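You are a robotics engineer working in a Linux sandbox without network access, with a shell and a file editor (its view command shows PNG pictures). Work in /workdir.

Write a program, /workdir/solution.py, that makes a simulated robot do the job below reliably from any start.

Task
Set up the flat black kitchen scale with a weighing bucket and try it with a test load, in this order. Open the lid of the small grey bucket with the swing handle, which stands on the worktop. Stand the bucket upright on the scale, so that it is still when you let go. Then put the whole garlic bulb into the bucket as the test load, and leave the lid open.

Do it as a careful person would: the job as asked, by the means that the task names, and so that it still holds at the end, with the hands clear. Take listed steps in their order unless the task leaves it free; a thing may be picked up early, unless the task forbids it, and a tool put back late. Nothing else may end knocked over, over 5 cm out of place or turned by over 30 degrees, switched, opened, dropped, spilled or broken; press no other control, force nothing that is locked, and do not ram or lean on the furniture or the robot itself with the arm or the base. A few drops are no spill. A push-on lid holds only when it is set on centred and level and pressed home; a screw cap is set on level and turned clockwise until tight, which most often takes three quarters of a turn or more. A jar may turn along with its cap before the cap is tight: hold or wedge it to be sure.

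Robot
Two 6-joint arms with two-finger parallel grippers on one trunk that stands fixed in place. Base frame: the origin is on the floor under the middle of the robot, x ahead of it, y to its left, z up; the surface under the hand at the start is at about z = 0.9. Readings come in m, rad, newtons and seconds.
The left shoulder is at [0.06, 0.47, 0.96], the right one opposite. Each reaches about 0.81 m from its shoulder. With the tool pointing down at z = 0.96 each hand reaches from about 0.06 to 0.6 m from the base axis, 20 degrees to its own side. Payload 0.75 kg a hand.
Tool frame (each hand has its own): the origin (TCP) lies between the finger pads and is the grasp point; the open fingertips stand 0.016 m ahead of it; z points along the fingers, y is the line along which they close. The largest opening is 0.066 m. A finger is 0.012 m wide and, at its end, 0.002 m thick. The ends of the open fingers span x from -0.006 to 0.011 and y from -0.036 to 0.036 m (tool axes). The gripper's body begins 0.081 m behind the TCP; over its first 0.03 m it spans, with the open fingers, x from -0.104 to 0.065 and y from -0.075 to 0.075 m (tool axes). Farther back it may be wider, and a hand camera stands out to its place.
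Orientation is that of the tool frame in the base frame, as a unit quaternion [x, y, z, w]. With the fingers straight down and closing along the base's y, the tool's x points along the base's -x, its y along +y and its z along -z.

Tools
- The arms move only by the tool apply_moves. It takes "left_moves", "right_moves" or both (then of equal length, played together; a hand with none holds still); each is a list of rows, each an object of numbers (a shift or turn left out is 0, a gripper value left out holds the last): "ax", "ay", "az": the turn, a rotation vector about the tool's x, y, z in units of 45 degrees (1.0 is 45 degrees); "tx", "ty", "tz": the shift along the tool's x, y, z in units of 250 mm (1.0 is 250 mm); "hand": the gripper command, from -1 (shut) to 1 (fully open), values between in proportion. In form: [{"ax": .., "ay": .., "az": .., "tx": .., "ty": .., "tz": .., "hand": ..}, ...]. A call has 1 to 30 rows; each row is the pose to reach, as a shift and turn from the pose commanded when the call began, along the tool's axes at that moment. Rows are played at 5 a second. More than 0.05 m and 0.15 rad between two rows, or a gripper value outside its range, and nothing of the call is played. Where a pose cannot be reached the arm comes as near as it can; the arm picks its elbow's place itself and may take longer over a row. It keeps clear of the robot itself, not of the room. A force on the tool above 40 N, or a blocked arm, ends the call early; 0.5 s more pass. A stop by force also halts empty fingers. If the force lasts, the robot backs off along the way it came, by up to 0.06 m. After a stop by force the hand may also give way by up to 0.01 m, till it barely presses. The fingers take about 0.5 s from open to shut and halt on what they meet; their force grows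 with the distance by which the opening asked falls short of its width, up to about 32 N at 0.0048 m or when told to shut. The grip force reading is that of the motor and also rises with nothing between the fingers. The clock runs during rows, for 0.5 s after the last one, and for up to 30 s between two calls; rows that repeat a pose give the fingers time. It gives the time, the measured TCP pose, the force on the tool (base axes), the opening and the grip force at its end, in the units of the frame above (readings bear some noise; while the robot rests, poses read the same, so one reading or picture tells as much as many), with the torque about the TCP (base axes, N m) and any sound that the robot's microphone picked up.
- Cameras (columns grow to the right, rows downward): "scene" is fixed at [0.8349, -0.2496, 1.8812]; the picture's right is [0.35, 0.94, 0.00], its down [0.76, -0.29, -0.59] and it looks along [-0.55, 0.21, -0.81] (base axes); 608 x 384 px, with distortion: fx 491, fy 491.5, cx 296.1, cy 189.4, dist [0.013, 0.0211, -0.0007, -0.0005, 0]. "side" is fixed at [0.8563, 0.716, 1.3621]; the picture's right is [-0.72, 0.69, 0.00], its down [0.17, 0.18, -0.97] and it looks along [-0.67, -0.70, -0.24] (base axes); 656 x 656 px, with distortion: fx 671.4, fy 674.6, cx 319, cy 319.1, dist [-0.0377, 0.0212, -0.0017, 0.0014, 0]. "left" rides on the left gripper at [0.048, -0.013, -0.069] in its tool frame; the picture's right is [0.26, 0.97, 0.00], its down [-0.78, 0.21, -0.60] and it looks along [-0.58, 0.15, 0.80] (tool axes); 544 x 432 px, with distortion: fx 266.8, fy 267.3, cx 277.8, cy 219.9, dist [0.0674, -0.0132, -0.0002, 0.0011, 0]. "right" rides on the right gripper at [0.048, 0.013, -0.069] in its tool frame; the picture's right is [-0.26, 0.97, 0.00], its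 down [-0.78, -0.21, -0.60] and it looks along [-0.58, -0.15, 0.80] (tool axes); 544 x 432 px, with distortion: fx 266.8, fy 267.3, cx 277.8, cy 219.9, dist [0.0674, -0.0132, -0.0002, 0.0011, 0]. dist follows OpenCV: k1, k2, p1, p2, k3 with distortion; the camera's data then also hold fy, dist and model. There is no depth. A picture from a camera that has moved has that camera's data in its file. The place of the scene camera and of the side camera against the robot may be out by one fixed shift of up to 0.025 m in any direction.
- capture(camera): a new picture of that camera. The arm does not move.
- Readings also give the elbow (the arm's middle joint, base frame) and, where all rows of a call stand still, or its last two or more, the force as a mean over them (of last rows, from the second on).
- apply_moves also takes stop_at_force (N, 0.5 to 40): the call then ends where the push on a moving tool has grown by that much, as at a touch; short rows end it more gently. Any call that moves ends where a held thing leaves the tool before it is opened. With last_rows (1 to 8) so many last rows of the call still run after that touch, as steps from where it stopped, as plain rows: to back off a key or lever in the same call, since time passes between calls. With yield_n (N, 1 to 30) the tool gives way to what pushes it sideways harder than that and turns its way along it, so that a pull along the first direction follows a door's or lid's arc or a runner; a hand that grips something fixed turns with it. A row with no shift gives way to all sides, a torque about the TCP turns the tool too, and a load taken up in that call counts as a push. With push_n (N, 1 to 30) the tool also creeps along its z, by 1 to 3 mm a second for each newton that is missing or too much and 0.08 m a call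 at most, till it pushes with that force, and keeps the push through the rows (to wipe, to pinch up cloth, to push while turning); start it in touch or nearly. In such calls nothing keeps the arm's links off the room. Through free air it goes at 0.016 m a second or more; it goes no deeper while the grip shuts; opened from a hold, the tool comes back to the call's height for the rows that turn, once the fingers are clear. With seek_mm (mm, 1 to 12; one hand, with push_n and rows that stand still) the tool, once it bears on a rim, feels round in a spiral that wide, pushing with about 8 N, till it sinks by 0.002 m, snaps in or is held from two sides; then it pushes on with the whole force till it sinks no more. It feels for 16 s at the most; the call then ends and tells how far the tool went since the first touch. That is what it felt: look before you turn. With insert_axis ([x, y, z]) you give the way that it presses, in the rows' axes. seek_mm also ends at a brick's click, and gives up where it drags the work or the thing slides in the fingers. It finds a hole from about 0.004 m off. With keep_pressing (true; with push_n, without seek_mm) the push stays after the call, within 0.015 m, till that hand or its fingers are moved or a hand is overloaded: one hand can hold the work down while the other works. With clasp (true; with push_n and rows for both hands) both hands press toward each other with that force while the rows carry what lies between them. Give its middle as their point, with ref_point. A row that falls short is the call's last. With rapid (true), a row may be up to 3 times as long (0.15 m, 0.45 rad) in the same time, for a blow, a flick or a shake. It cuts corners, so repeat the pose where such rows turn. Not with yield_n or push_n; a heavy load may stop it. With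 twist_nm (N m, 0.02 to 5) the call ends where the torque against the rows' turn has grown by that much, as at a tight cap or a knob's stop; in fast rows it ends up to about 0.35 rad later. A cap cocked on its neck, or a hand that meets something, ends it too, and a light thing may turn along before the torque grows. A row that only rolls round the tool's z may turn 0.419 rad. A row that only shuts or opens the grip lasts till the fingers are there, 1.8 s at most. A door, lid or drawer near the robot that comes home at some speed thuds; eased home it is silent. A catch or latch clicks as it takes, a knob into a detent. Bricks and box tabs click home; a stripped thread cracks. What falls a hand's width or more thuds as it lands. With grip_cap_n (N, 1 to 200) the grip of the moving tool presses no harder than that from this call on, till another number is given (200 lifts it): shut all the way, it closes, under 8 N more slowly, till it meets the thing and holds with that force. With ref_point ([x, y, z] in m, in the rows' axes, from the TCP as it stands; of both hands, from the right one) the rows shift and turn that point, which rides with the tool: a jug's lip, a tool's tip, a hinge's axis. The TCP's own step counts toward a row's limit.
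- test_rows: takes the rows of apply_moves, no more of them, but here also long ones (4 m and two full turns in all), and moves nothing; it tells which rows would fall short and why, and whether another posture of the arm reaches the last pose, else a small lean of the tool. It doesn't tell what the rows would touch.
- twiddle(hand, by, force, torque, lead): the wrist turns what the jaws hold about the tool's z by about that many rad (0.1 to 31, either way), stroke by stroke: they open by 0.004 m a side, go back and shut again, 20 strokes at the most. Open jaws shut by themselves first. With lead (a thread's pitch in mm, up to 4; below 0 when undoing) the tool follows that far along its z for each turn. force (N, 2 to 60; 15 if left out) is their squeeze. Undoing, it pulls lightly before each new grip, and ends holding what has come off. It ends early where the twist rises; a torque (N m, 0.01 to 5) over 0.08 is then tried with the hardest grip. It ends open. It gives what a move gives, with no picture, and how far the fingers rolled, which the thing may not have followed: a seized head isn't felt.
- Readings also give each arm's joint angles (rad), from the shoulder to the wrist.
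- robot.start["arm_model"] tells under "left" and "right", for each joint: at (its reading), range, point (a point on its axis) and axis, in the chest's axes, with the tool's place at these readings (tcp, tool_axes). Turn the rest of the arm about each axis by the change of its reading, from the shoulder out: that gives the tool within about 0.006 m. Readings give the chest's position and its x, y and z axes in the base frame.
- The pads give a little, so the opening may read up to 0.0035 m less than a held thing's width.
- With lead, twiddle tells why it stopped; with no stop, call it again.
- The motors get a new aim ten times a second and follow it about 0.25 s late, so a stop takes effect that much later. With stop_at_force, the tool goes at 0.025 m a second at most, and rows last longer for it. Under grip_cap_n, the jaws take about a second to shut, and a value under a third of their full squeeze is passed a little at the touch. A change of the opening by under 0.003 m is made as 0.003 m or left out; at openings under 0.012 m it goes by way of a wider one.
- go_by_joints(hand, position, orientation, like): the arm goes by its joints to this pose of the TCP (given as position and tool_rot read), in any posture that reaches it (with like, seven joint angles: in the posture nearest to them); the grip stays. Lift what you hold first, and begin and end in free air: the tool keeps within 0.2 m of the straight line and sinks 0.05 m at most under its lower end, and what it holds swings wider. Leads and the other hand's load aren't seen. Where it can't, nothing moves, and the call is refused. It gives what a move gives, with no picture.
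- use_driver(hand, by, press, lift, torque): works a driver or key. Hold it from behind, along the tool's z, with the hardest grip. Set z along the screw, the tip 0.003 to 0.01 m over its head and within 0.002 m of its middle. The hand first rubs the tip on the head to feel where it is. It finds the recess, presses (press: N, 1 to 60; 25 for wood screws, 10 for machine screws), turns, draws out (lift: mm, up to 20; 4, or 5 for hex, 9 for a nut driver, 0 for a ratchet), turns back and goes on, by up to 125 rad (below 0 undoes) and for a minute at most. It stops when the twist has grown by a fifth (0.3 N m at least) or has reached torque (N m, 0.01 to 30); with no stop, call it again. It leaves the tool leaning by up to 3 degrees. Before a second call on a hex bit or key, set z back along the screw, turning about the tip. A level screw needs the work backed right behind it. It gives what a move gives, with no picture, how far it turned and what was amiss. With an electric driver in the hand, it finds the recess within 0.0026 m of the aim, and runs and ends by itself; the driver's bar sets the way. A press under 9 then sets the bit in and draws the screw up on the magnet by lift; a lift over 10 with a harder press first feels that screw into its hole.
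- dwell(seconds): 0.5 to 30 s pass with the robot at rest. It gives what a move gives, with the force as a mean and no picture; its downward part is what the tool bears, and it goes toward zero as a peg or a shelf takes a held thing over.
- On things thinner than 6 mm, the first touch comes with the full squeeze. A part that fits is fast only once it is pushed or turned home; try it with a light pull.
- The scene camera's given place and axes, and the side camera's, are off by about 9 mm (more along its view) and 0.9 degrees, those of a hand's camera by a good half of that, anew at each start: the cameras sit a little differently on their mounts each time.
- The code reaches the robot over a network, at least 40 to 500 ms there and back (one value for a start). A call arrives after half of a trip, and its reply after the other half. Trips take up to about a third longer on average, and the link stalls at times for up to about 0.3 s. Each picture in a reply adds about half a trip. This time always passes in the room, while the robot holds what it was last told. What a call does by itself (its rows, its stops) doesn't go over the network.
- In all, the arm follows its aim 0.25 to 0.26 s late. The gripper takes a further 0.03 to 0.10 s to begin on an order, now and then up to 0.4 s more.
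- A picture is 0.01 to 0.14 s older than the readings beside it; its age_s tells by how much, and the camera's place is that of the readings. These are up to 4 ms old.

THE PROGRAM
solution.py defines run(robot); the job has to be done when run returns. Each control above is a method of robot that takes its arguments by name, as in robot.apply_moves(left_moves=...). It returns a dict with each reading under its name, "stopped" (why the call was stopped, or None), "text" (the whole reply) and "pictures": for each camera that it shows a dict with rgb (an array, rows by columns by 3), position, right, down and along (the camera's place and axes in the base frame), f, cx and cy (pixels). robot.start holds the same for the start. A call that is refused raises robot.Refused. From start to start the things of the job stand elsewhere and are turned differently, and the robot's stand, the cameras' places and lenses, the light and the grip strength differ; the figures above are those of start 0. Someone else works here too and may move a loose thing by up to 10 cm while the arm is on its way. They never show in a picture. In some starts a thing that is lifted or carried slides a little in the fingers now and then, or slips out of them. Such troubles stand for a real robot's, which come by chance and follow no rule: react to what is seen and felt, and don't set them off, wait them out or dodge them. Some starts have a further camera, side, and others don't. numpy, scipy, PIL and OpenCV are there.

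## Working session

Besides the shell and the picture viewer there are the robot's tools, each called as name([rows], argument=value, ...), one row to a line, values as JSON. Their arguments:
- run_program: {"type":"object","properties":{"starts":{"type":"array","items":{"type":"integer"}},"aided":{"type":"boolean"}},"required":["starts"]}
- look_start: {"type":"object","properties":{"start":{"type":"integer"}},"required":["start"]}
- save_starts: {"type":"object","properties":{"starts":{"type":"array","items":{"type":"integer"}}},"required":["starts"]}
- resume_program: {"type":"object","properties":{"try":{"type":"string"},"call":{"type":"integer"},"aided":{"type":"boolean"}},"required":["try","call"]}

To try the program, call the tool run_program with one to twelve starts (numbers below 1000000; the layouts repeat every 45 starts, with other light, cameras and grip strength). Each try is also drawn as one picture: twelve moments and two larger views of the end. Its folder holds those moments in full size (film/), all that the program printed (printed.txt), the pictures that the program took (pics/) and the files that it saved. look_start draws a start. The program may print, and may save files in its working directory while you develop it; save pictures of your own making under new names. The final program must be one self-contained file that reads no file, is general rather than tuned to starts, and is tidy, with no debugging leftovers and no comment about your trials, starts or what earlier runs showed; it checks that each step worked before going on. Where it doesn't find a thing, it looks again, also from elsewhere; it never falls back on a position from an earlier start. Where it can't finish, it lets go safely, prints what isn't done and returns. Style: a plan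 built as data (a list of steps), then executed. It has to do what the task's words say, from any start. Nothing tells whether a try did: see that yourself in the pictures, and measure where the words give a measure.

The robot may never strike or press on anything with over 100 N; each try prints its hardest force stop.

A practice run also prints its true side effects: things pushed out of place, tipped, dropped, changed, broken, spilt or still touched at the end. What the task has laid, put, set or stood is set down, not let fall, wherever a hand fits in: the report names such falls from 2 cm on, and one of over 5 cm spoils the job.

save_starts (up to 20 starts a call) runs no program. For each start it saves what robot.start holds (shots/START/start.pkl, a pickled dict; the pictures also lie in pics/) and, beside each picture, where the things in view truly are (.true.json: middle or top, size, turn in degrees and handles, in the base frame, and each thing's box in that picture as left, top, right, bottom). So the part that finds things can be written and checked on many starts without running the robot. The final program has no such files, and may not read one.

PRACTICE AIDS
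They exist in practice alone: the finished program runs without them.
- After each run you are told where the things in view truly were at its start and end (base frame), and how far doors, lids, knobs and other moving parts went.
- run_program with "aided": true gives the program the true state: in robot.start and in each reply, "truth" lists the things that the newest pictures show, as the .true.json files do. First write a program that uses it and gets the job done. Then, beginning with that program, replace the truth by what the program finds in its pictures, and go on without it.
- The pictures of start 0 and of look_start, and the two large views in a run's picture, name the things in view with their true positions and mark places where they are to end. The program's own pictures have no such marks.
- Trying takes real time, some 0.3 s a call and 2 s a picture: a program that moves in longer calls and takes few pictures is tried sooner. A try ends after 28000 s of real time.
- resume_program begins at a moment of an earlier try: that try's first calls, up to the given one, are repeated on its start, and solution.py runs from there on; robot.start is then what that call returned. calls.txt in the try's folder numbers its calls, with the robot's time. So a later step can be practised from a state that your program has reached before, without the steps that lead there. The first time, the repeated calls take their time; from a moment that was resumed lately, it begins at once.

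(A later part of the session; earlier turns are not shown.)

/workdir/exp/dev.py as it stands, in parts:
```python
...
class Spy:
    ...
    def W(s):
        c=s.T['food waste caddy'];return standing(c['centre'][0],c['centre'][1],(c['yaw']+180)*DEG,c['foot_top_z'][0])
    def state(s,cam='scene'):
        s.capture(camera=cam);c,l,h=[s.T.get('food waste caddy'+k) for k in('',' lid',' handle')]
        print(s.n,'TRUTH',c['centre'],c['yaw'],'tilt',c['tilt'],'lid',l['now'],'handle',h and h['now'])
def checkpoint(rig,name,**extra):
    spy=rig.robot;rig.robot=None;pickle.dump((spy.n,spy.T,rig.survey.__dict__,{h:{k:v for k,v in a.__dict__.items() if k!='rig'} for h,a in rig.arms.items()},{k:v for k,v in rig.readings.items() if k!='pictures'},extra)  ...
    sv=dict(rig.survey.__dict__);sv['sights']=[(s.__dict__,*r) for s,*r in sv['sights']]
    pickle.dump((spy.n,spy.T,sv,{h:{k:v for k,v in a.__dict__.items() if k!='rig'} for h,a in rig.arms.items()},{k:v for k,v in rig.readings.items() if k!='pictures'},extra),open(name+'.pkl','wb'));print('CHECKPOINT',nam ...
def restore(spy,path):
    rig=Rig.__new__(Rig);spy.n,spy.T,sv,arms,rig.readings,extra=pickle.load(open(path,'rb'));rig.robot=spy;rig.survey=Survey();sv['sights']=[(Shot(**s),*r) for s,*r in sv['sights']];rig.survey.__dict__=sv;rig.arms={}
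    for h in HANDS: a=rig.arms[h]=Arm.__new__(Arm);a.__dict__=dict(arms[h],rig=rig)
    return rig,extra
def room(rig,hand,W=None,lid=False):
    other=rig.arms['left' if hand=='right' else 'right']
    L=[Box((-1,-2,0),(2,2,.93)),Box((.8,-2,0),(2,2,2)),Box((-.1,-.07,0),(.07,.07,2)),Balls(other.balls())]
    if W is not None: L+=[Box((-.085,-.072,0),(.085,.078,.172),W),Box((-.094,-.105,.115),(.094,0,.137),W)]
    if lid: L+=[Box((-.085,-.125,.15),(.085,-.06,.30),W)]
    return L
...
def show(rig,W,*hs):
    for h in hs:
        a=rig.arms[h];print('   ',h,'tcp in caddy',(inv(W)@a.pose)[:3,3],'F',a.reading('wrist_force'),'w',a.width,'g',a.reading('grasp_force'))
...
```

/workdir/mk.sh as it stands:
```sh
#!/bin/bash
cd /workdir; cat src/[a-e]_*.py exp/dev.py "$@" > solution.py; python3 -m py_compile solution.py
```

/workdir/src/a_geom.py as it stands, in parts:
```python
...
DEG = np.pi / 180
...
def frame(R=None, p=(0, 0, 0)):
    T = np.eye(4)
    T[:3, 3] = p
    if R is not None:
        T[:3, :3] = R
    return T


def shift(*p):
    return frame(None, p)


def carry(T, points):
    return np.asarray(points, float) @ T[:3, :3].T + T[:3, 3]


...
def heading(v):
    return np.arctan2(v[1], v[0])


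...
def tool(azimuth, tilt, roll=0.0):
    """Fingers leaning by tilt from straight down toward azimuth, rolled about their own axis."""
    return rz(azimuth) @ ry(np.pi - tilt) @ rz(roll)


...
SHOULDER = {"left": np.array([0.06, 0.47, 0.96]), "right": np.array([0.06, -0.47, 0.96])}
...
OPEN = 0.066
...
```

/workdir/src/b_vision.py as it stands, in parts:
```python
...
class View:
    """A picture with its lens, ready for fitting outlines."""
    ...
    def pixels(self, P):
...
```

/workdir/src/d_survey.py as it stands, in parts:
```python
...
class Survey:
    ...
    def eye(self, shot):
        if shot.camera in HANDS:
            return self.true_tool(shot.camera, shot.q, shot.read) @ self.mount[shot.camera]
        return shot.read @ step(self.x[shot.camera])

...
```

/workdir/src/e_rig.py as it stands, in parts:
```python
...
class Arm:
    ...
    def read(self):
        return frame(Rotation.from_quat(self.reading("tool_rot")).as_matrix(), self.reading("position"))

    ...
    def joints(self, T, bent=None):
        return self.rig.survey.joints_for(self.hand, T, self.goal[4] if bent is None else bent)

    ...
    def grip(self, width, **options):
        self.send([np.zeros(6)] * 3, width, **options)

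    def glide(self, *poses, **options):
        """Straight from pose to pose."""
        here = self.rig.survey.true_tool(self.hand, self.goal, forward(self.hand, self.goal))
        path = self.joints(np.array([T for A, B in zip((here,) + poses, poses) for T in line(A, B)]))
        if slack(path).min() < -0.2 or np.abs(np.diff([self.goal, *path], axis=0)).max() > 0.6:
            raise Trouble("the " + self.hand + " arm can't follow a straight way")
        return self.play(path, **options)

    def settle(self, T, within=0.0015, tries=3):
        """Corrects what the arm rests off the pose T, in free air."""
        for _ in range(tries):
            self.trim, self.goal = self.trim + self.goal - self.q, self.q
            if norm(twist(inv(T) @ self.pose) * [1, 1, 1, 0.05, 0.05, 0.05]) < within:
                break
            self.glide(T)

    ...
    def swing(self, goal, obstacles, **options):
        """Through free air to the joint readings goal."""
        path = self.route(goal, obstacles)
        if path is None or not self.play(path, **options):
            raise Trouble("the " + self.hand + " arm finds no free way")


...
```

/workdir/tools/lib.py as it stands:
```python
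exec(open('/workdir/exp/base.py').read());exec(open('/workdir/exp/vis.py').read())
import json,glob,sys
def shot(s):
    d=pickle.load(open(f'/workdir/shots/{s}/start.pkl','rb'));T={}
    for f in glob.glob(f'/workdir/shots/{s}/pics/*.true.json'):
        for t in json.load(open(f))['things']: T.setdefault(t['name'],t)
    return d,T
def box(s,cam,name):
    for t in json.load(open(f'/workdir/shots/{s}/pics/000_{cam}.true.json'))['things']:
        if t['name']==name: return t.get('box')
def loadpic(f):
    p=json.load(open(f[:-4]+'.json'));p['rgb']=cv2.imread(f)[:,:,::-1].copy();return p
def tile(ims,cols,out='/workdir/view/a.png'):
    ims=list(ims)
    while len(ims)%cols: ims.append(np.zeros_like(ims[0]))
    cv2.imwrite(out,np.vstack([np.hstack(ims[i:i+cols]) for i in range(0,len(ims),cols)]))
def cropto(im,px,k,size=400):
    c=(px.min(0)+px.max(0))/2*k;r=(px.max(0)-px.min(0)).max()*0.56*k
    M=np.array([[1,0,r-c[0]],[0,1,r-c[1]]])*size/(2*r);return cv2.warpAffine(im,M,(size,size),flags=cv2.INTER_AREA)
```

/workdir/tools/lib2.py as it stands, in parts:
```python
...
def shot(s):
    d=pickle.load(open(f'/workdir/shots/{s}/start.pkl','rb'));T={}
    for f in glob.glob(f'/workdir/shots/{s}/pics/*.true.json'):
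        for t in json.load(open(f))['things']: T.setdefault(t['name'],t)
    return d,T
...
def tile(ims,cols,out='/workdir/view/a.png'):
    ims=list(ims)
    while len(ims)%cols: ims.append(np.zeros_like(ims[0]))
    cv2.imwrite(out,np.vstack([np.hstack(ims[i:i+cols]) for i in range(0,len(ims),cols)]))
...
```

```bash
cd /workdir && cat exp/dev.py; cat exp/x8.py; cat tools/lib2.py
```

```text
import pickle,os,sys
np.set_printoptions(precision=4,suppress=True,linewidth=170)
class Spy:
    def __init__(s,robot):
        s.r=robot;s.start=robot.start;s.Refused=robot.Refused;s.n=0;s.T={};s.take(robot.start)
    def take(s,r):
        for t in r.get('truth',[]): s.T[t['name']]=t
    def __getattr__(s,name):
        def f(**kw):
            r=getattr(s.r,name)(**kw);s.n+=1;s.take(r)
            if r.get('stopped'): print(s.n,'STOP',r['stopped'])
            if r.get('sound'): print(s.n,'SOUND',r['sound'])
            return r
        return f
    def W(s):
        c=s.T['food waste caddy'];return standing(c['centre'][0],c['centre'][1],(c['yaw']+180)*DEG,c['foot_top_z'][0])
    def state(s,cam='scene'):
        s.capture(camera=cam);c,l,h=[s.T.get('food waste caddy'+k) for k in('',' lid',' handle')]
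        print(s.n,'TRUTH',c['centre'],c['yaw'],'tilt',c['tilt'],'lid',l['now'],'handle',h and h['now'])
def checkpoint(rig,name,**extra):
    spy=rig.robot;rig.robot=None;pickle.dump((spy.n,spy.T,rig.survey.__dict__,{h:{k:v for k,v in a.__dict__.items() if k!='rig'} for h,a in rig.arms.items()},{k:v for k,v in rig.readings.items() if k!='pictures'},extra) if 0 else None,open(os.devnull,'wb'));rig.robot=spy
    sv=dict(rig.survey.__dict__);sv['sights']=[(s.__dict__,*r) for s,*r in sv['sights']]
    pickle.dump((spy.n,spy.T,sv,{h:{k:v for k,v in a.__dict__.items() if k!='rig'} for h,a in rig.arms.items()},{k:v for k,v in rig.readings.items() if k!='pictures'},extra),open(name+'.pkl','wb'));print('CHECKPOINT',name,'call',spy.n)
def restore(spy,path):
    rig=Rig.__new__(Rig);spy.n,spy.T,sv,arms,rig.readings,extra=pickle.load(open(path,'rb'));rig.robot=spy;rig.survey=Survey();sv['sights']=[(Shot(**s),*r) for s,*r in sv['sights']];rig.survey.__dict__=sv;rig.arms={}
    for h in HANDS: a=rig.arms[h]=Arm.__new__(Arm);a.__dict__=dict(arms[h],rig=rig)
    return rig,extra
def room(rig,hand,W=None,lid=False):
    other=rig.arms['left' if hand=='right' else 'right']
    L=[Box((-1,-2,0),(2,2,.93)),Box((.8,-2,0),(2,2,2)),Box((-.1,-.07,0),(.07,.07,2)),Balls(other.balls())]
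    if W is not None: L+=[Box((-.085,-.072,0),(.085,.078,.172),W),Box((-.094,-.105,.115),(.094,0,.137),W)]
    if lid: L+=[Box((-.085,-.125,.15),(.085,-.06,.30),W)]
    return L
def see(rig,hand,key,shape):
    s=rig.shoot(hand);bel=rig.survey.belief(s,key);fit=search(s.view,shape,bel);tip=[0,.07,.16]
    print(rig.robot.n,'see',hand,'q%.2f n%d strain %.0f e %.1f'%(fit.quality,fit.count,fit.strain,1000*norm(carry(fit.T,tip)-carry(bel[0],tip))))
    if fit.quality>.4: rig.survey.note(s,key,fit)
def views(rig,hand,key,shape,n=3,lid=False):
    arm=rig.arms[hand];rng=np.random.default_rng(0);done=[]
    for k in range(n):
        W=rig.survey.place(key);obs=room(rig,hand,W,lid);C=[]
        for i in range(2500):
            R=tool(rng.uniform(-np.pi,np.pi),rng.uniform(0,90*DEG),rng.uniform(-np.pi,np.pi));M=rig.survey.mount[hand];ray=unit([0,-.33,1])*.3
            if not -.95<(R@M[:3,:3]@unit(ray))[2]<-.45: continue
            q=arm.joints(frame(R,carry(W,[0,0,.11])-R@carry(M,ray)))
            if slack(q)>.15 and arm.gap(q,obs)>.04: C.append((.25*np.abs(q-arm.goal).max()-min([2]+[norm(q-d) for d in done]),i,q))
        q=min(C)[2];arm.swing(q,obs,rest=1);done.append(q);see(rig,hand,key,shape)
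def at_tip(p,R,y=0): return frame(R,p-R@[.0036,y,.0155])
def show(rig,W,*hs):
    for h in hs:
        a=rig.arms[h];print('   ',h,'tcp in caddy',(inv(W)@a.pose)[:3,3],'F',a.reading('wrist_force'),'w',a.width,'g',a.reading('grasp_force'))
def best_q(arm,Ts):
    C=[(slack(arm.joints(T,b)),i,b) for i,T in enumerate(Ts) for b in(1,-1)];s,i,b=max(C,key=lambda c:min(c[0],.4)-.05*np.abs(arm.joints(Ts[c[1]],c[2])-arm.goal).max());print('best',i,b,'slack %.2f'%s,arm.joints(Ts[i],b));return Ts[i],arm.joints(Ts[i],b)
def run(robot):
    spy=Spy(robot);rig,X=restore(spy,'/workdir/runs/015_start6/cp5.pkl');key=X['key']
    L,R=rig.arms['left'],rig.arms['right'];B=bucket_shape(LID_OPEN,-HANDLE_DOWN);see(rig,'right',key,B)
    R.glide(shift(-.05,-.1,.0)@R.pose,rest=1);see(rig,'right',key,B);spy.capture(camera='right')
    d=unit([-1,-1,0]);G=lid_frame(LID_OPEN)@frame(np.column_stack([np.cross([0,0,1],d),[0,0,1],d]),[.0,.045,.1656]);arm=L;w=.04
    W=rig.survey.place(key);pre,q=best_q(arm,[W@G@frame(rz(r))@shift(0,0,-.1) for r in(0,np.pi)])
    arm.swing(q,room(rig,arm.hand,W,True),rest=1,grip=OPEN);see(rig,arm.hand,key,B);G=inv(W)@pre@shift(0,0,.1);W=rig.survey.place(key);T=W@G
    arm.glide(T@shift(0,0,-.07),grip=w);arm.settle(T@shift(0,0,-.07));arm.glide(T,pace=.015);arm.grip(0);show(rig,W,arm.hand);spy.state('side')
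    T=shift(0,0,.045)@T;arm.glide(T,pace=.01);show(rig,W,arm.hand);spy.state('side');arm.settle(T);spy.state('right');spy.capture(camera='left')
    pan=spy.T['kitchen scale pan']['top'];F=standing(pan[0],pan[1],145*DEG,.918)
    arm.glide(shift(0,0,.03)@F@G,pace=.015);spy.state('side');arm.glide(F@G,pace=.006);show(rig,F,'left');spy.state('side');arm.glide(shift(0,0,-.008)@F@G,pace=.006);show(rig,F,'left');spy.state('side')
    arm.trim*=0;arm.grip(.02);arm.grip(w);spy.state('side');arm.glide(F@G@shift(0,0,-.1),pace=.02,grip=OPEN);spy.state('side')
    W=spy.W();g=np.array(spy.T['garlic bulb']['centre']);az=heading(g-SHOULDER['left'])
    checkpoint(rig,'cp6',key=key)
    T=frame(tool(az,30*DEG),[g[0],g[1],.925]);arm.swing(arm.joints(T@shift(0,0,-.09),1),room(rig,'left',W,True),rest=1);spy.capture(camera='left')
    arm.glide(T@shift(0,0,-.05));arm.settle(T@shift(0,0,-.05));spy.capture(camera='left');arm.glide(T,pace=.01);arm.grip(0,grip_cap_n=10);show(rig,np.eye(4),'left');spy.capture(camera='left')
    arm.glide(shift(0,0,.22)@T);show(rig,np.eye(4),'left');spy.capture(camera='left');print(spy.T['garlic bulb'])
    az=heading(W[:3,3]-SHOULDER['left']);T=frame(tool(az,50*DEG),carry(W,[0,0,.16]));arm.glide(shift(0,0,.06)@T);arm.glide(T,pace=.01);spy.state('side');print(spy.T['garlic bulb']);spy.capture(camera='left')
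    arm.grip(OPEN);print([l for l in rig.readings['text'].split('\n') if 'left_' not in l and 'right_' not in l]);arm.glide(shift(0,0,.1)@T);spy.state('scene')
import json,glob,sys,pickle,time,os
for _f in sorted(glob.glob('/workdir/src/[a-e]_*.py')): exec(compile(open(_f).read(),_f,'exec'))
np.set_printoptions(precision=4,suppress=True,linewidth=170)
def shot(s):
    d=pickle.load(open(f'/workdir/shots/{s}/start.pkl','rb'));T={}
    for f in glob.glob(f'/workdir/shots/{s}/pics/*.true.json'):
        for t in json.load(open(f))['things']: T.setdefault(t['name'],t)
    return d,T
def loadpic(f):
    p=json.load(open(f[:-4]+'.json'));p['rgb']=cv2.imread(f)[:,:,::-1].copy();return p
def tile(ims,cols,out='/workdir/view/a.png'):
    ims=list(ims)
    while len(ims)%cols: ims.append(np.zeros_like(ims[0]))
    cv2.imwrite(out,np.vstack([np.hstack(ims[i:i+cols]) for i in range(0,len(ims),cols)]))
def draw(view,T,sh,k=1,im=None,col=(0,255,0),gap=3):
    if im is None: im=cv2.resize(view.rgb[:,:,::-1],None,fx=k,fy=k,interpolation=cv2.INTER_CUBIC)
    px=view.pixels(carry(T,sh.points(sh.outline(view,T,gap=gap))));px=px[view.usable(px)]
    for p in px: cv2.circle(im,tuple(np.round((p+0.5)*k-0.5).astype(int)),1 if k>1 else 0,col,-1)
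    return im,px
def cropto(im,px,k,size=400):
    c=(px.min(0)+px.max(0))/2*k;r=(px.max(0)-px.min(0)).max()*0.6*k
    M=np.array([[1,0,r-c[0]],[0,1,r-c[1]]])*size/(2*r);return cv2.warpAffine(im,M,(size,size),flags=cv2.INTER_AREA)
```

View /workdir/start0/pics/000_scene.png

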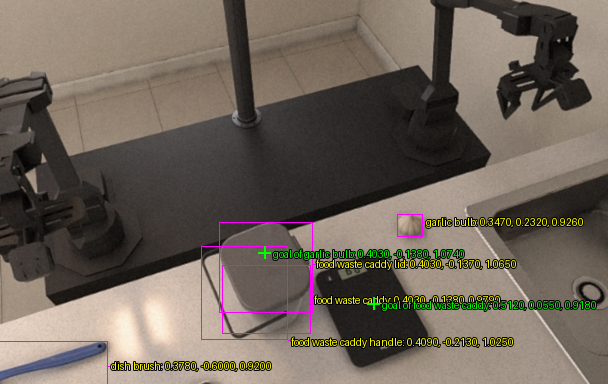

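```bash
cd /workdir && cat tools/lay.py; python3 tools/lay.py; ls runs/017_start6 runs/017_start6/pics; cat runs/017_start6/printed.txt; cat shots/6/pics/000_scene.true.json | head -c 5000
```

```text
exec(open('/workdir/tools/lib.py').read())
for s in range(35):
    d,T=shot(s);c=T['food waste caddy'];p=T['kitchen scale pan']['top'];g=T.get('garlic bulb',{}).get('centre',[0,0,0]);C=np.array(c['centre'][:2])
    dl=np.linalg.norm(C-SH('left')[:2]);dr=np.linalg.norm(C-SH('right')[:2])
    print('%2d caddy %.2f %5.2f tab %4d dL %.2f dR %.2f | scale %.2f %5.2f dL %.2f dR %.2f | garlic %.2f %.2f dL %.2f'%(s,*C,(c['yaw']-90+180)%360-180,dl,dr,*p[:2],np.linalg.norm(p[:2]-SH('left')[:2]),np.linalg.norm(p[:2]-SH('right')[:2]),*g[:2],np.linalg.norm(g[:2]-SH('left')[:2])))
 0 caddy 0.40 -0.14 tab   95 dL 0.70 dR 0.48 | scale 0.51  0.06 dL 0.61 dR 0.69 | garlic 0.35 0.23 dL 0.37
 1 caddy 0.51 -0.07 tab   90 dL 0.70 dR 0.60 | scale 0.66  0.20 dL 0.66 dR 0.90 | garlic 0.69 0.43 dL 0.64
 2 caddy 0.54 -0.19 tab -108 dL 0.81 dR 0.56 | scale 0.51  0.06 dL 0.61 dR 0.69 | garlic 0.40 0.19 dL 0.44
 3 caddy 0.44 -0.17 tab -119 dL 0.74 dR 0.49 | scale 0.56  0.10 dL 0.62 dR 0.76 | garlic 0.62 0.33 dL 0.58
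 4 caddy 0.60 -0.18 tab   84 dL 0.85 dR 0.61 | scale 0.51  0.06 dL 0.61 dR 0.69 | garlic 0.32 0.27 dL 0.32
 5 caddy 0.60 -0.19 tab   76 dL 0.85 dR 0.61 | scale 0.56  0.01 dL 0.68 dR 0.69 | garlic 0.49 0.29 dL 0.47
 6 caddy 0.39 -0.06 tab  -89 dL 0.62 dR 0.52 | scale 0.51  0.15 dL 0.55 dR 0.77 | garlic 0.53 0.40 dL 0.47
 7 caddy 0.37 -0.05 tab  -86 dL 0.60 dR 0.52 | scale 0.51  0.26 dL 0.50 dR 0.85 | garlic 0.56 0.49 dL 0.50
 8 caddy 0.36 -0.07 tab -129 dL 0.62 dR 0.50 | scale 0.51  0.15 dL 0.55 dR 0.77 | garlic 0.38 0.30 dL 0.36
 9 caddy 0.44 -0.02 tab   67 dL 0.62 dR 0.59 | scale 0.56  0.20 dL 0.57 dR 0.84 | garlic 0.36 0.30 dL 0.35
10 caddy 0.47 -0.05 tab -168 dL 0.67 dR 0.59 | scale 0.51  0.15 dL 0.55 dR 0.77 | garlic 0.46 0.33 dL 0.42
11 caddy 0.47  0.01 tab   67 dL 0.61 dR 0.63 | scale 0.51  0.20 dL 0.52 dR 0.81 | garlic 0.43 0.39 dL 0.38
12 caddy 0.43 -0.12 tab  168 dL 0.70 dR 0.51 | scale 0.56  0.20 dL 0.57 dR 0.84 | garlic 0.38 0.37 dL 0.33
13 caddy 0.39 -0.09 tab -154 dL 0.65 dR 0.51 | scale 0.51  0.15 dL 0.55 dR 0.77 | garlic 0.56 0.34 dL 0.52
14 caddy 0.48 -0.04 tab  108 dL 0.66 dR 0.61 | scale 0.56  0.20 dL 0.57 dR 0.84 | garlic 0.54 0.36 dL 0.49
15 caddy 0.51 -0.11 tab  104 dL 0.73 dR 0.57 | scale 0.61  0.15 dL 0.64 dR 0.83 | garlic 0.43 0.26 dL 0.42
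16 caddy 0.61 -0.10 tab  -39 dL 0.79 dR 0.66 | scale 0.56  0.10 dL 0.62 dR 0.76 | garlic 0.43 0.31 dL 0.41
17 caddy 0.44 -0.07 tab  -74 dL 0.66 dR 0.56 | scale 0.56  0.20 dL 0.57 dR 0.84 | garlic 0.54 0.40 dL 0.49
18 caddy 0.48 -0.14 tab  107 dL 0.75 dR 0.53 | scale 0.61  0.06 dL 0.69 dR 0.76 | garlic 0.60 0.27 dL 0.57
19 caddy 0.53 -0.05 tab  -70 dL 0.70 dR 0.63 | scale 0.51  0.15 dL 0.55 dR 0.77 | garlic 0.46 0.42 dL 0.40
20 caddy 0.42 -0.21 tab -174 dL 0.77 dR 0.44 | scale 0.51  0.10 dL 0.58 dR 0.73 | garlic 0.31 0.22 dL 0.36
21 caddy 0.51 -0.20 tab  -83 dL 0.81 dR 0.53 | scale 0.56  0.01 dL 0.68 dR 0.69 | garlic 0.39 0.25 dL 0.40
22 caddy 0.54 -0.17 tab    7 dL 0.80 dR 0.56 | scale 0.51  0.06 dL 0.61 dR 0.69 | garlic 0.42 0.28 dL 0.41
23 caddy 0.46 -0.10 tab  -71 dL 0.70 dR 0.54 | scale 0.56  0.10 dL 0.62 dR 0.76 | garlic 0.51 0.27 dL 0.49
24 caddy 0.42 -0.10 tab -141 dL 0.67 dR 0.52 | scale 0.56  0.20 dL 0.57 dR 0.84 | garlic 0.55 0.34 dL 0.50
25 caddy 0.52  0.01 tab -105 dL 0.65 dR 0.67 | scale 0.51  0.20 dL 0.52 dR 0.81 | garlic 0.38 0.35 dL 0.34
26 caddy 0.51 -0.17 tab  149 dL 0.78 dR 0.54 | scale 0.66  0.10 dL 0.70 dR 0.83 | garlic 0.55 0.28 dL 0.52
27 caddy 0.44 -0.07 tab -165 dL 0.66 dR 0.55 | scale 0.51  0.15 dL 0.55 dR 0.77 | garlic 0.56 0.35 dL 0.52
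28 caddy 0.45 -0.07 tab  173 dL 0.66 dR 0.56 | scale 0.51  0.15 dL 0.55 dR 0.77 | garlic 0.47 0.35 dL 0.43
29 caddy 0.63 -0.26 tab  -85 dL 0.93 dR 0.61 | scale 0.51 -0.04 dL 0.69 dR 0.62 | garlic 0.48 0.19 dL 0.51
30 caddy 0.57 -0.26 tab  148 dL 0.89 dR 0.55 | scale 0.51 -0.04 dL 0.69 dR 0.62 | garlic 0.42 0.15 dL 0.48
31 caddy 0.55 -0.17 tab  -97 dL 0.80 dR 0.58 | scale 0.66  0.10 dL 0.70 dR 0.83 | garlic 0.45 0.26 dL 0.44
32 caddy 0.38 -0.12 tab  127 dL 0.67 dR 0.48 | scale 0.51  0.15 dL 0.55 dR 0.77 | garlic 0.33 0.28 dL 0.33
33 caddy 0.48 -0.01 tab  160 dL 0.64 dR 0.63 | scale 0.56  0.20 dL 0.57 dR 0.84 | garlic 0.41 0.35 dL 0.37
34 caddy 0.61 -0.22 tab  -95 dL 0.89 dR 0.61 | scale 0.51 -0.04 dL 0.69 dR 0.62 | garlic 0.42 0.12 dL 0.50
runs/017_start6:
calls.txt
cp6.pkl
film
film.png
pics
printed.txt
solution.py

runs/017_start6/pics:
108_right.json
108_right.png
109_right.json
109_right.png
111_right.json
111_right.png
112_right.json
112_right.png
114_left.json
114_left.png
121_side.json
121_side.png
124_side.json
124_side.png
128_right.json
128_right.png
129_left.json
129_left.png
132_side.json
132_side.png
134_side.json
134_side.png
136_side.json
136_side.png
139_side.json
139_side.png
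142_side.json
142_side.png
144_left.json
144_left.png
148_left.json
148_left.png
152_left.json
152_left.png
154_left.json
154_left.png
158_side.json
158_side.png
159_left.json
159_left.png
162_scene.json
162_scene.png
87 see right q0.64 n400 strain 5 e 1.0
89 see right q0.73 n334 strain 1 e 1.1
best 0 1 slack 0.68 [ 1.1694  0.0532  1.1343 -0.5303  1.3046  1.1167]
92 see left q0.67 n139 strain 2 e 2.0
    left tcp in caddy [-0.001  -0.1121  0.2658] F [-3.5, 3.6, 2.7] w 0.0118 g 20.3
98 TRUTH [0.391, -0.057, 0.979] -5.0 tilt 0 lid 108.0 handle 94.0
    left tcp in caddy [-0.0022 -0.1114  0.3021] F [-11.6, 18.6, -21.2] w 0.0118 g 19.5
100 TRUTH [0.394, -0.044, 1.007] -6.0 tilt 5 lid 108.0 handle 94.0
104 TRUTH [0.393, -0.048, 1.016] -5.0 tilt 3 lid 108.0 handle 94.0
107 TRUTH [0.525, 0.164, 1.026] -33.0 tilt 4 lid 108.0 handle 94.0
    left tcp in caddy [ 0.0025 -0.1159  0.2739] F [25.7, -4.8, 10.9] w 0.0118 g 20.4
109 TRUTH [0.523, 0.162, 1.0] -34.0 tilt 3 lid 108.0 handle 94.0
    left tcp in caddy [ 0.003  -0.1162  0.2678] F [25.3, -5.5, 11.4] w 0.0118 g 19.9
111 TRUTH [0.517, 0.16, 0.997] -34.0 tilt 0 lid 107.2 handle 94.0
114 TRUTH [0.517, 0.159, 0.997] -34.0 tilt 0 lid 108.0 handle 94.0
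116 TRUTH [0.517, 0.159, 0.997] -34.0 tilt 0 lid 108.0 handle 94.0
CHECKPOINT cp6 call 116
    left tcp in caddy [0.5244 0.3958 0.9239] F [-14.0, 1.1, 1.2] w 0.054 g 9.3
    left tcp in caddy [0.5214 0.396  1.1407] F [-14.7, 1.6, -10.7] w 0.054 g 9.3
{'name': 'garlic bulb', 'centre': [0.522, 0.395, 1.143], 'size': [0.056, 0.056, 0.051], 'yaw': 40.0, 'tilt': 0, 'foot_top_z': [1.117, 1.169]}
130 TRUTH [0.53, 0.132, 0.997] -42.0 tilt 0 lid 0.1 handle 94.0
{'name': 'garlic bulb', 'centre': [0.52, 0.16, 1.115], 'size': [0.056, 0.056, 0.051], 'yaw': 18.0, 'tilt': 0, 'foot_top_z': [1.089, 1.141]}
['clock: 146.3', "left joints allow a turn about the tool's z of: [2.967, -3.142]", 'chest position: [-0.0002, -0.0, 0.96]', 'chest axes: [[1.0, 0.0, 0.0003], [0.0, 1.0, 0.0001], [-0.0003, -0.0001, 1.0]]']
134 TRUTH [0.53, 0.132, 0.997] -42.0 tilt 0 lid -0.0 handle 94.0
{"time_s": 0.0, "things": [{"name": "food waste caddy lid", "centre": [0.385, -0.059, 1.065], "handles": [[0.386, -0.134, 1.063]], "moves": "turns", "axis": [-1.0, -0.02, 0.0], "pivot": [0.384, 0.012, 1.059], "now": -0.0, "shut_open": [0.0, 108.0], "box": [296, 245, 395, 323]}, {"name": "food waste caddy", "centre": [0.385, -0.058, 0.979], "size": [0.166, 0.14, 0.158], "yaw": 1.0, "tilt": 0, "foot_top_z": [0.9, 1.058], "box": [297, 277, 392, 349]}, {"name": "kitchen scale pan", "top": [0.512, 0.155, 0.918], "size": [0.146, 0.14], "yaw": -90.0}, {"name": "garlic bulb", "centre": [0.525, 0.395, 0.926], "size": [0.056, 0.056, 0.051], "yaw": 40.0, "tilt": 0, "foot_top_z": [0.9, 0.951], "box": [339, 148, 361, 168]}, {"name": "dish brush", "centre": [0.378, -0.5, 0.92], "size": [0.25, 0.05, 0.039], "yaw": -90.0, "tilt": 0, "foot_top_z": [0.9, 0.939], "handles": [[0.377, -0.435, 0.913]]}, {"name": "green bean", "centre": [0.536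, -0.407, 0.908], "size": [0.093, 0.013, 0.008], "yaw": 88.0, "tilt": 1, "foot_top_z": [0.903, 0.913]}, {"name": "green bean", "centre": [0.561, -0.423, 0.924], "size": [0.097, 0.017, 0.007], "yaw": -152.0, "tilt": 93, "foot_top_z": [0.903, 0.944]}, {"name": "green bean", "centre": [0.556, -0.382, 0.929], "size": [0.104, 0.014, 0.008], "yaw": 22.0, "tilt": 8, "foot_top_z": [0.918, 0.939]}, {"name": "green bean", "centre": [0.547, -0.413, 0.908], "size": [0.11, 0.012, 0.007], "yaw": -92.0, "tilt": 8, "foot_top_z": [0.903, 0.913]}, {"name": "green bean", "centre": [0.573, -0.451, 0.92], "size": [0.108, 0.013, 0.008], "yaw": 18.0, "tilt": 81, "foot_top_z": [0.905, 0.935]}, {"name": "green bean", "centre": [0.573, -0.443, 0.921], "size": [0.107, 0.012, 0.008], "yaw": 16.0, "tilt": 81, "foot_top_z": [0.905, 0.936]}, {"name": "green bean", "centre": [0.579, -0.399, 0.933], "size": [0.113, 0.016, 0.008], "yaw": 24.0, "tilt": 70, "foot_top_z": [0.921, 0.945]}, {"name": "green bean", "centre": [0.58, -0.432, 0.93], "size": [0.122, 0.016, 0.008], "yaw": -139.0, "tilt": 167, "foot_top_z": [0.917, 0.943]}, {"name": "green bean", "centre": [0.565, -0.407, 0.915], "size": [0.117, 0.012, 0.008], "yaw": 126.0, "tilt": 2, "foot_top_z": [0.909, 0.921]}, {"name": "green bean", "centre": [0.581, -0.433, 0.922], "size": [0.114, 0.017, 0.007], "yaw": 12.0, "tilt": 10, "foot_top_z": [0.911, 0.932]}, {"name": "green bean", "centre": [0.56, -0.404, 0.908], "size": [0.107, 0.013, 0.008], "yaw": 97.0, "tilt": 1, "foot_top_z": [0.903, 0.913]}]}
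```

```bash
cd /workdir && cat tools/mont.py; python3 - <<'E'
exec(open('tools/lib2.py').read())
fs=['128_right','129_left','144_left','148_left','152_left','154_left']
tile([cv2.imread(f'runs/017_start6/pics/{f}.png') for f in fs],3)
E
```

```text
import sys,cv2,numpy as np
# usage: mont.py out cols width files...  (file may have :x0,y0,x1,y1 crop)
out,cols,w=sys.argv[1],int(sys.argv[2]),int(sys.argv[3]);ims=[]
for f in sys.argv[4:]:
    c=None
    if ':' in f: f,c=f.split(':');c=list(map(int,c.split(',')))
    im=cv2.imread(f)
    if c: im=im[c[1]:c[3],c[0]:c[2]]
    im=cv2.resize(im,(w,int(im.shape[0]*w/im.shape[1])),interpolation=cv2.INTER_AREA if w<im.shape[1] else cv2.INTER_CUBIC)
    cv2.putText(im,f.split('/')[-1][:-4],(4,14),0,0.45,(0,255,0),1);ims.append(im)
rows=[]
for i in range(0,len(ims),cols):
    r=ims[i:i+cols];H=max(x.shape[0] for x in r)
    r=[cv2.copyMakeBorder(x,0,H-x.shape[0],0,0,0) for x in r]
    r=np.hstack(r);rows.append(cv2.copyMakeBorder(r,0,0,0,cols*w-r.shape[1],0))
cv2.imwrite(out,np.vstack(rows))
```

View /workdir/view/a.png

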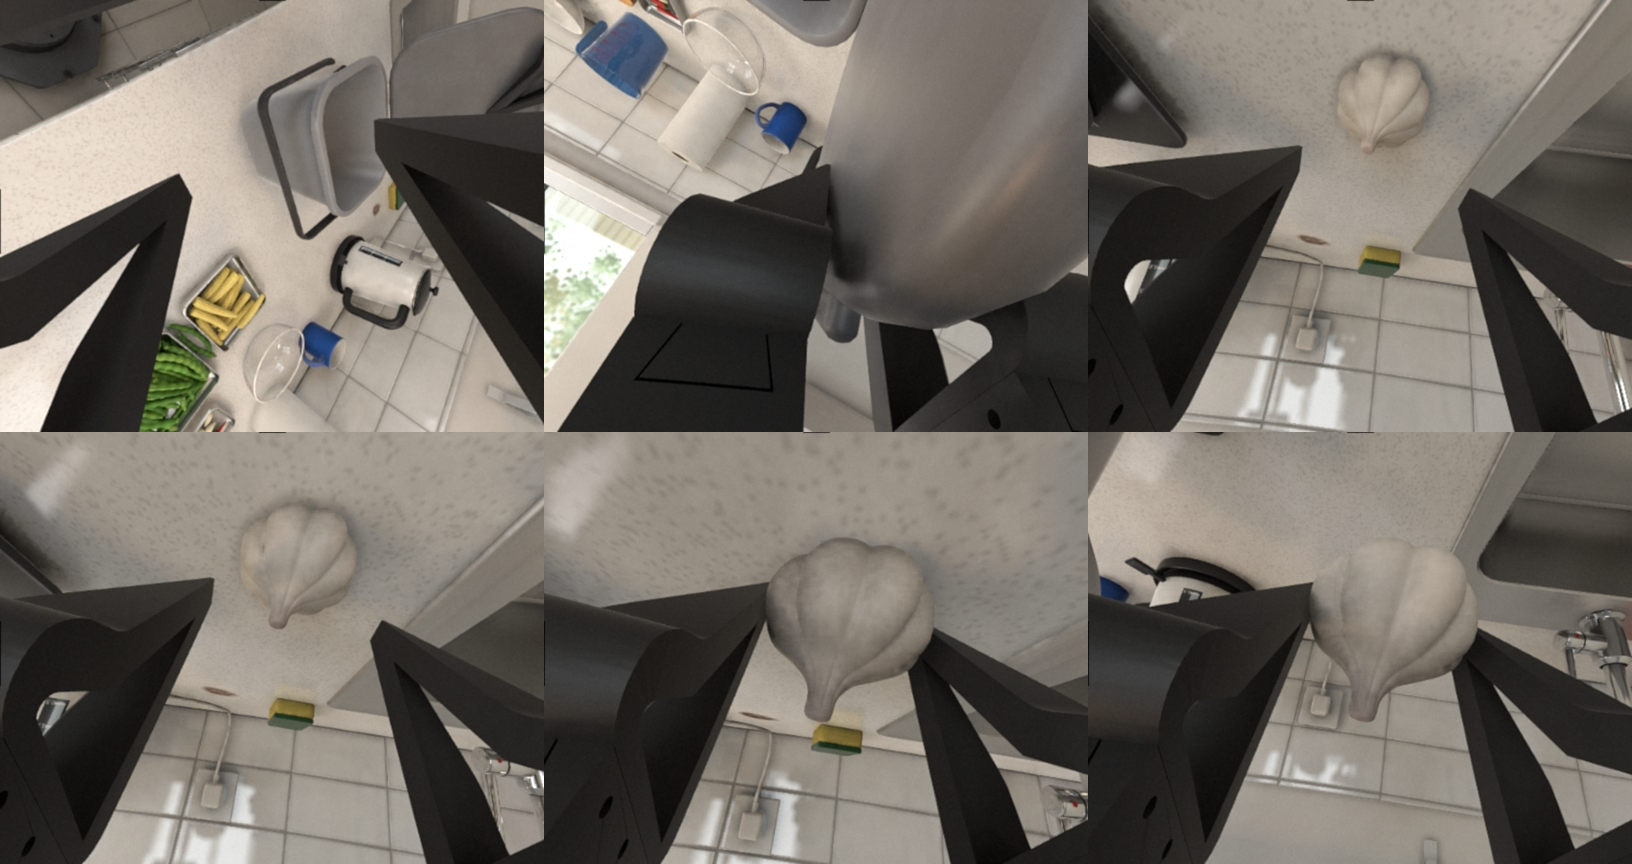

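```bash
cd /workdir && cat > exp/x9.py <<'E'
def run(robot):
    spy=Spy(robot);rig,X=restore(spy,'/workdir/runs/017_start6/cp6.pkl')
    arm=rig.arms['left'];spy.state();W=spy.W();g=np.array(spy.T['garlic bulb']['centre']);az=heading(g-SHOULDER['left'])
    T=frame(tool(az,30*DEG),[g[0],g[1],.925]);arm.swing(arm.joints(T@shift(0,0,-.09),1),room(rig,'left',W,True),rest=1)
    arm.glide(T@shift(0,0,-.05));arm.settle(T@shift(0,0,-.05));arm.glide(T,pace=.01);arm.grip(0,grip_cap_n=10);show(rig,np.eye(4),'left')
    arm.glide(shift(0,0,.10)@T)
    az=heading(W[:3,3]-SHOULDER['left'])
    T=frame(tool(az,45*DEG),carry(W,[0,0,.16]));A=shift(0,0,.06)@T
    obs=room(rig,'left',W,True)
    arm.swing(arm.joints(A@shift(0,0,-.1)),obs);spy.state('side');arm.glide(A,pace=.02);spy.capture(camera='left')
    checkpoint(rig,'cp7')
    arm.glide(T,pace=.01);spy.state('side');print(spy.T['garlic bulb']);spy.capture(camera='left')
    arm.grip(OPEN);print([l for l in rig.readings['text'].split('\n') if 'left_' not in l and 'right_' not in l]);spy.capture(camera='left');arm.glide(shift(0,0,.1)@T);spy.capture(camera='left');spy.state('scene');print(spy.T['garlic bulb'])
E
./mk.sh exp/x9.py
```

```text
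(no output)
```

resume_program(try="017_start6", call=116, aided=true)

```text
start 6: the program ran to its end; ended at 150 s after 20 calls; force stops 0; side effects: none; picture: runs/018_start6/film.png
truly, at the start (base frame, m): food waste caddy lid middle [0.385, -0.059, 1.065], turned to -0.0 degrees (shut 0.0, open 108.0); food waste caddy middle [0.385, -0.058, 0.979], turned 1.0 degrees; kitchen scale pan top [0.512, 0.155, 0.918], turned -90.0 degrees; garlic bulb middle [0.525, 0.395, 0.926], turned 40.0 degrees; dish brush middle [0.378, -0.5, 0.92], turned -90.0 degrees; green bean middle [0.536, -0.407, 0.908], turned 88.0 degrees; green bean middle [0.561, -0.423, 0.924], turned -152.0 degrees; green bean middle [0.556, -0.382, 0.929], turned 22.0 degrees; green bean middle [0.547, -0.413, 0.908], turned -92.0 degrees; green bean middle [0.573, -0.451, 0.92], turned 18.0 degrees; green bean middle [0.573, -0.443, 0.921], turned 16.0 degrees; green bean middle [0.579, -0.399, 0.933], turned 24.0 degrees; green bean middle [0.58, -0.432, 0.93], turned -139.0 degrees; green bean middle [0.565, -0.407, 0.915], turned 126.0 degrees; green bean middle [0.581, -0.433, 0.922], turned 12.0 degrees; green bean middle [0.56, -0.404, 0.908], turned 97.0 degrees
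truly, at the end (base frame, m): food waste caddy lid middle [0.572, 0.24, 1.144], turned to 108.0 degrees (shut 0.0, open 108.0); food waste caddy middle [0.517, 0.159, 0.997], turned -34.0 degrees; garlic bulb middle [0.55, 0.144, 0.938], turned 148.0 degrees; food waste caddy handle middle [0.476, 0.097, 1.043], turned to 94.0 degrees (shut -94.0, open 94.0); kitchen scale middle [0.494, 0.155, 0.909], turned -90.0 degrees; kitchen scale tare button middle [0.408, 0.1, 0.919], slid to -0.0 (shut 0.0, open 0.002); kettle switch middle [0.793, 0.032, 0.938], turned to 0.0 degrees (shut 0.0, open 14.0); kettle lid middle [0.891, 0.085, 1.115], turned to -0.0 degrees (shut 0.0, open 82.0); dish brush middle [0.378, -0.5, 0.92], turned -90.0 degrees; baby corn middle [0.541, -0.261, 0.911], turned -85.0 degrees; baby corn middle [0.554, -0.258, 0.917], turned -84.0 degrees; baby corn middle [0.57, -0.278, 0.925], turned 19.0 degrees; green bean middle [0.556, -0.382, 0.929], turned 22.0 degrees; baby corn middle [0.578, -0.294, 0.922], turned 12.0 degrees; top kitchen unit drawer middle [0.574, 0.05, 0.776], slid to 0.0 (shut 0.0, open 0.643); baby corn middle [0.567, -0.244, 0.91], turned -62.0 degrees
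truly, parts that move: food waste caddy lid turns from 0 (shut) to 108 (open) degrees: -0 at the start, -0 to 108 on the way, 108 at the end; food waste caddy handle turns from -94 (shut) to 94 (open) degrees: 94 at the start, 94 to 94 on the way, 94 at the end; kettle lid turns from 0 (shut) to 82 (open) degrees: -0 at the start, -0 to -0 on the way, -0 at the end; kettle switch turns from 0 (shut) to 14 (open) degrees: 0 at the start, 0 to 0 on the way, 0 at the end; kitchen scale tare button slides from 0 (shut) to 2 (open) mm: -0 at the start, -0 to -0 on the way, -0 at the end; top kitchen unit drawer slides from 0 (shut) to 643 (open) mm: 0 at the start, 0 to 0 on the way, 0 at the end; tap lever turns from 0 (shut) to 40 (open) degrees: 0 at the start, 0 to 0 on the way, 0 at the end
117 TRUTH [0.517, 0.159, 0.997] -34.0 tilt 0 lid 108.0 handle 94.0
    left tcp in caddy [0.5256 0.3943 0.9246] F [-13.1, 1.6, 0.0] w 0.054 g 9.1
126 TRUTH [0.517, 0.159, 0.997] -34.0 tilt 0 lid 108.0 handle 94.0
CHECKPOINT cp7 call 128
130 TRUTH [0.517, 0.159, 0.997] -34.0 tilt 0 lid 108.0 handle 94.0
{'name': 'garlic bulb', 'centre': [0.517, 0.16, 1.071], 'size': [0.056, 0.056, 0.051], 'yaw': 15.0, 'tilt': 14, 'foot_top_z': [1.037, 1.106]}
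['clock: 148.9', "left joints allow a turn about the tool's z of: [2.967, -3.142]", 'chest position: [0.0001, 0.0001, 0.96]', 'chest axes: [[1.0, 0.0, 0.0], [0.0, 1.0, 0.0], [0.0, 0.0, 1.0]]']
136 TRUTH [0.517, 0.159, 0.997] -34.0 tilt 0 lid 108.0 handle 94.0
{'name': 'garlic bulb', 'centre': [0.55, 0.144, 0.938], 'size': [0.056, 0.056, 0.051], 'yaw': 148.0, 'tilt': 135, 'foot_top_z': [0.898, 0.978]}
```

```bash
cd /workdir && python3 - <<'E'
exec(open('tools/lib2.py').read())
ims=[];ims2=[]
for s in range(35):
    d,T=shot(s);p=d['pictures']['scene'];v=View(p);E=frame(np.column_stack([p['right'],p['down'],p['along']]),p['position'])
    g=T.get('garlic bulb')
    px=v.pixels(carry(inv(E),g['centre']))
    M=np.array([[2,0,100-2*px[0]],[0,2,100-2*px[1]]]);im=cv2.warpAffine(p['rgb'][:,:,::-1],M,(200,200),flags=cv2.INTER_CUBIC);cv2.putText(im,str(s),(2,14),0,.5,(0,255,0));ims.append(im)
    px=v.pixels(carry(inv(E),T['kitchen scale pan']['top']))
    M=np.array([[1.3,0,100-1.3*px[0]],[0,1.3,100-1.3*px[1]]]);im=cv2.warpAffine(p['rgb'][:,:,::-1],M,(200,200),flags=cv2.INTER_CUBIC);cv2.putText(im,str(s),(2,14),0,.5,(0,255,0));ims2.append(im)
    if s<6: print(s,T.get('kitchen scale'),g['tilt'])
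tile(ims,9);tile(ims2,9,'view/b.png')
E
```

```text
0 None 0
1 None 0
2 None 0
3 None 0
4 None 0
5 None 0
```

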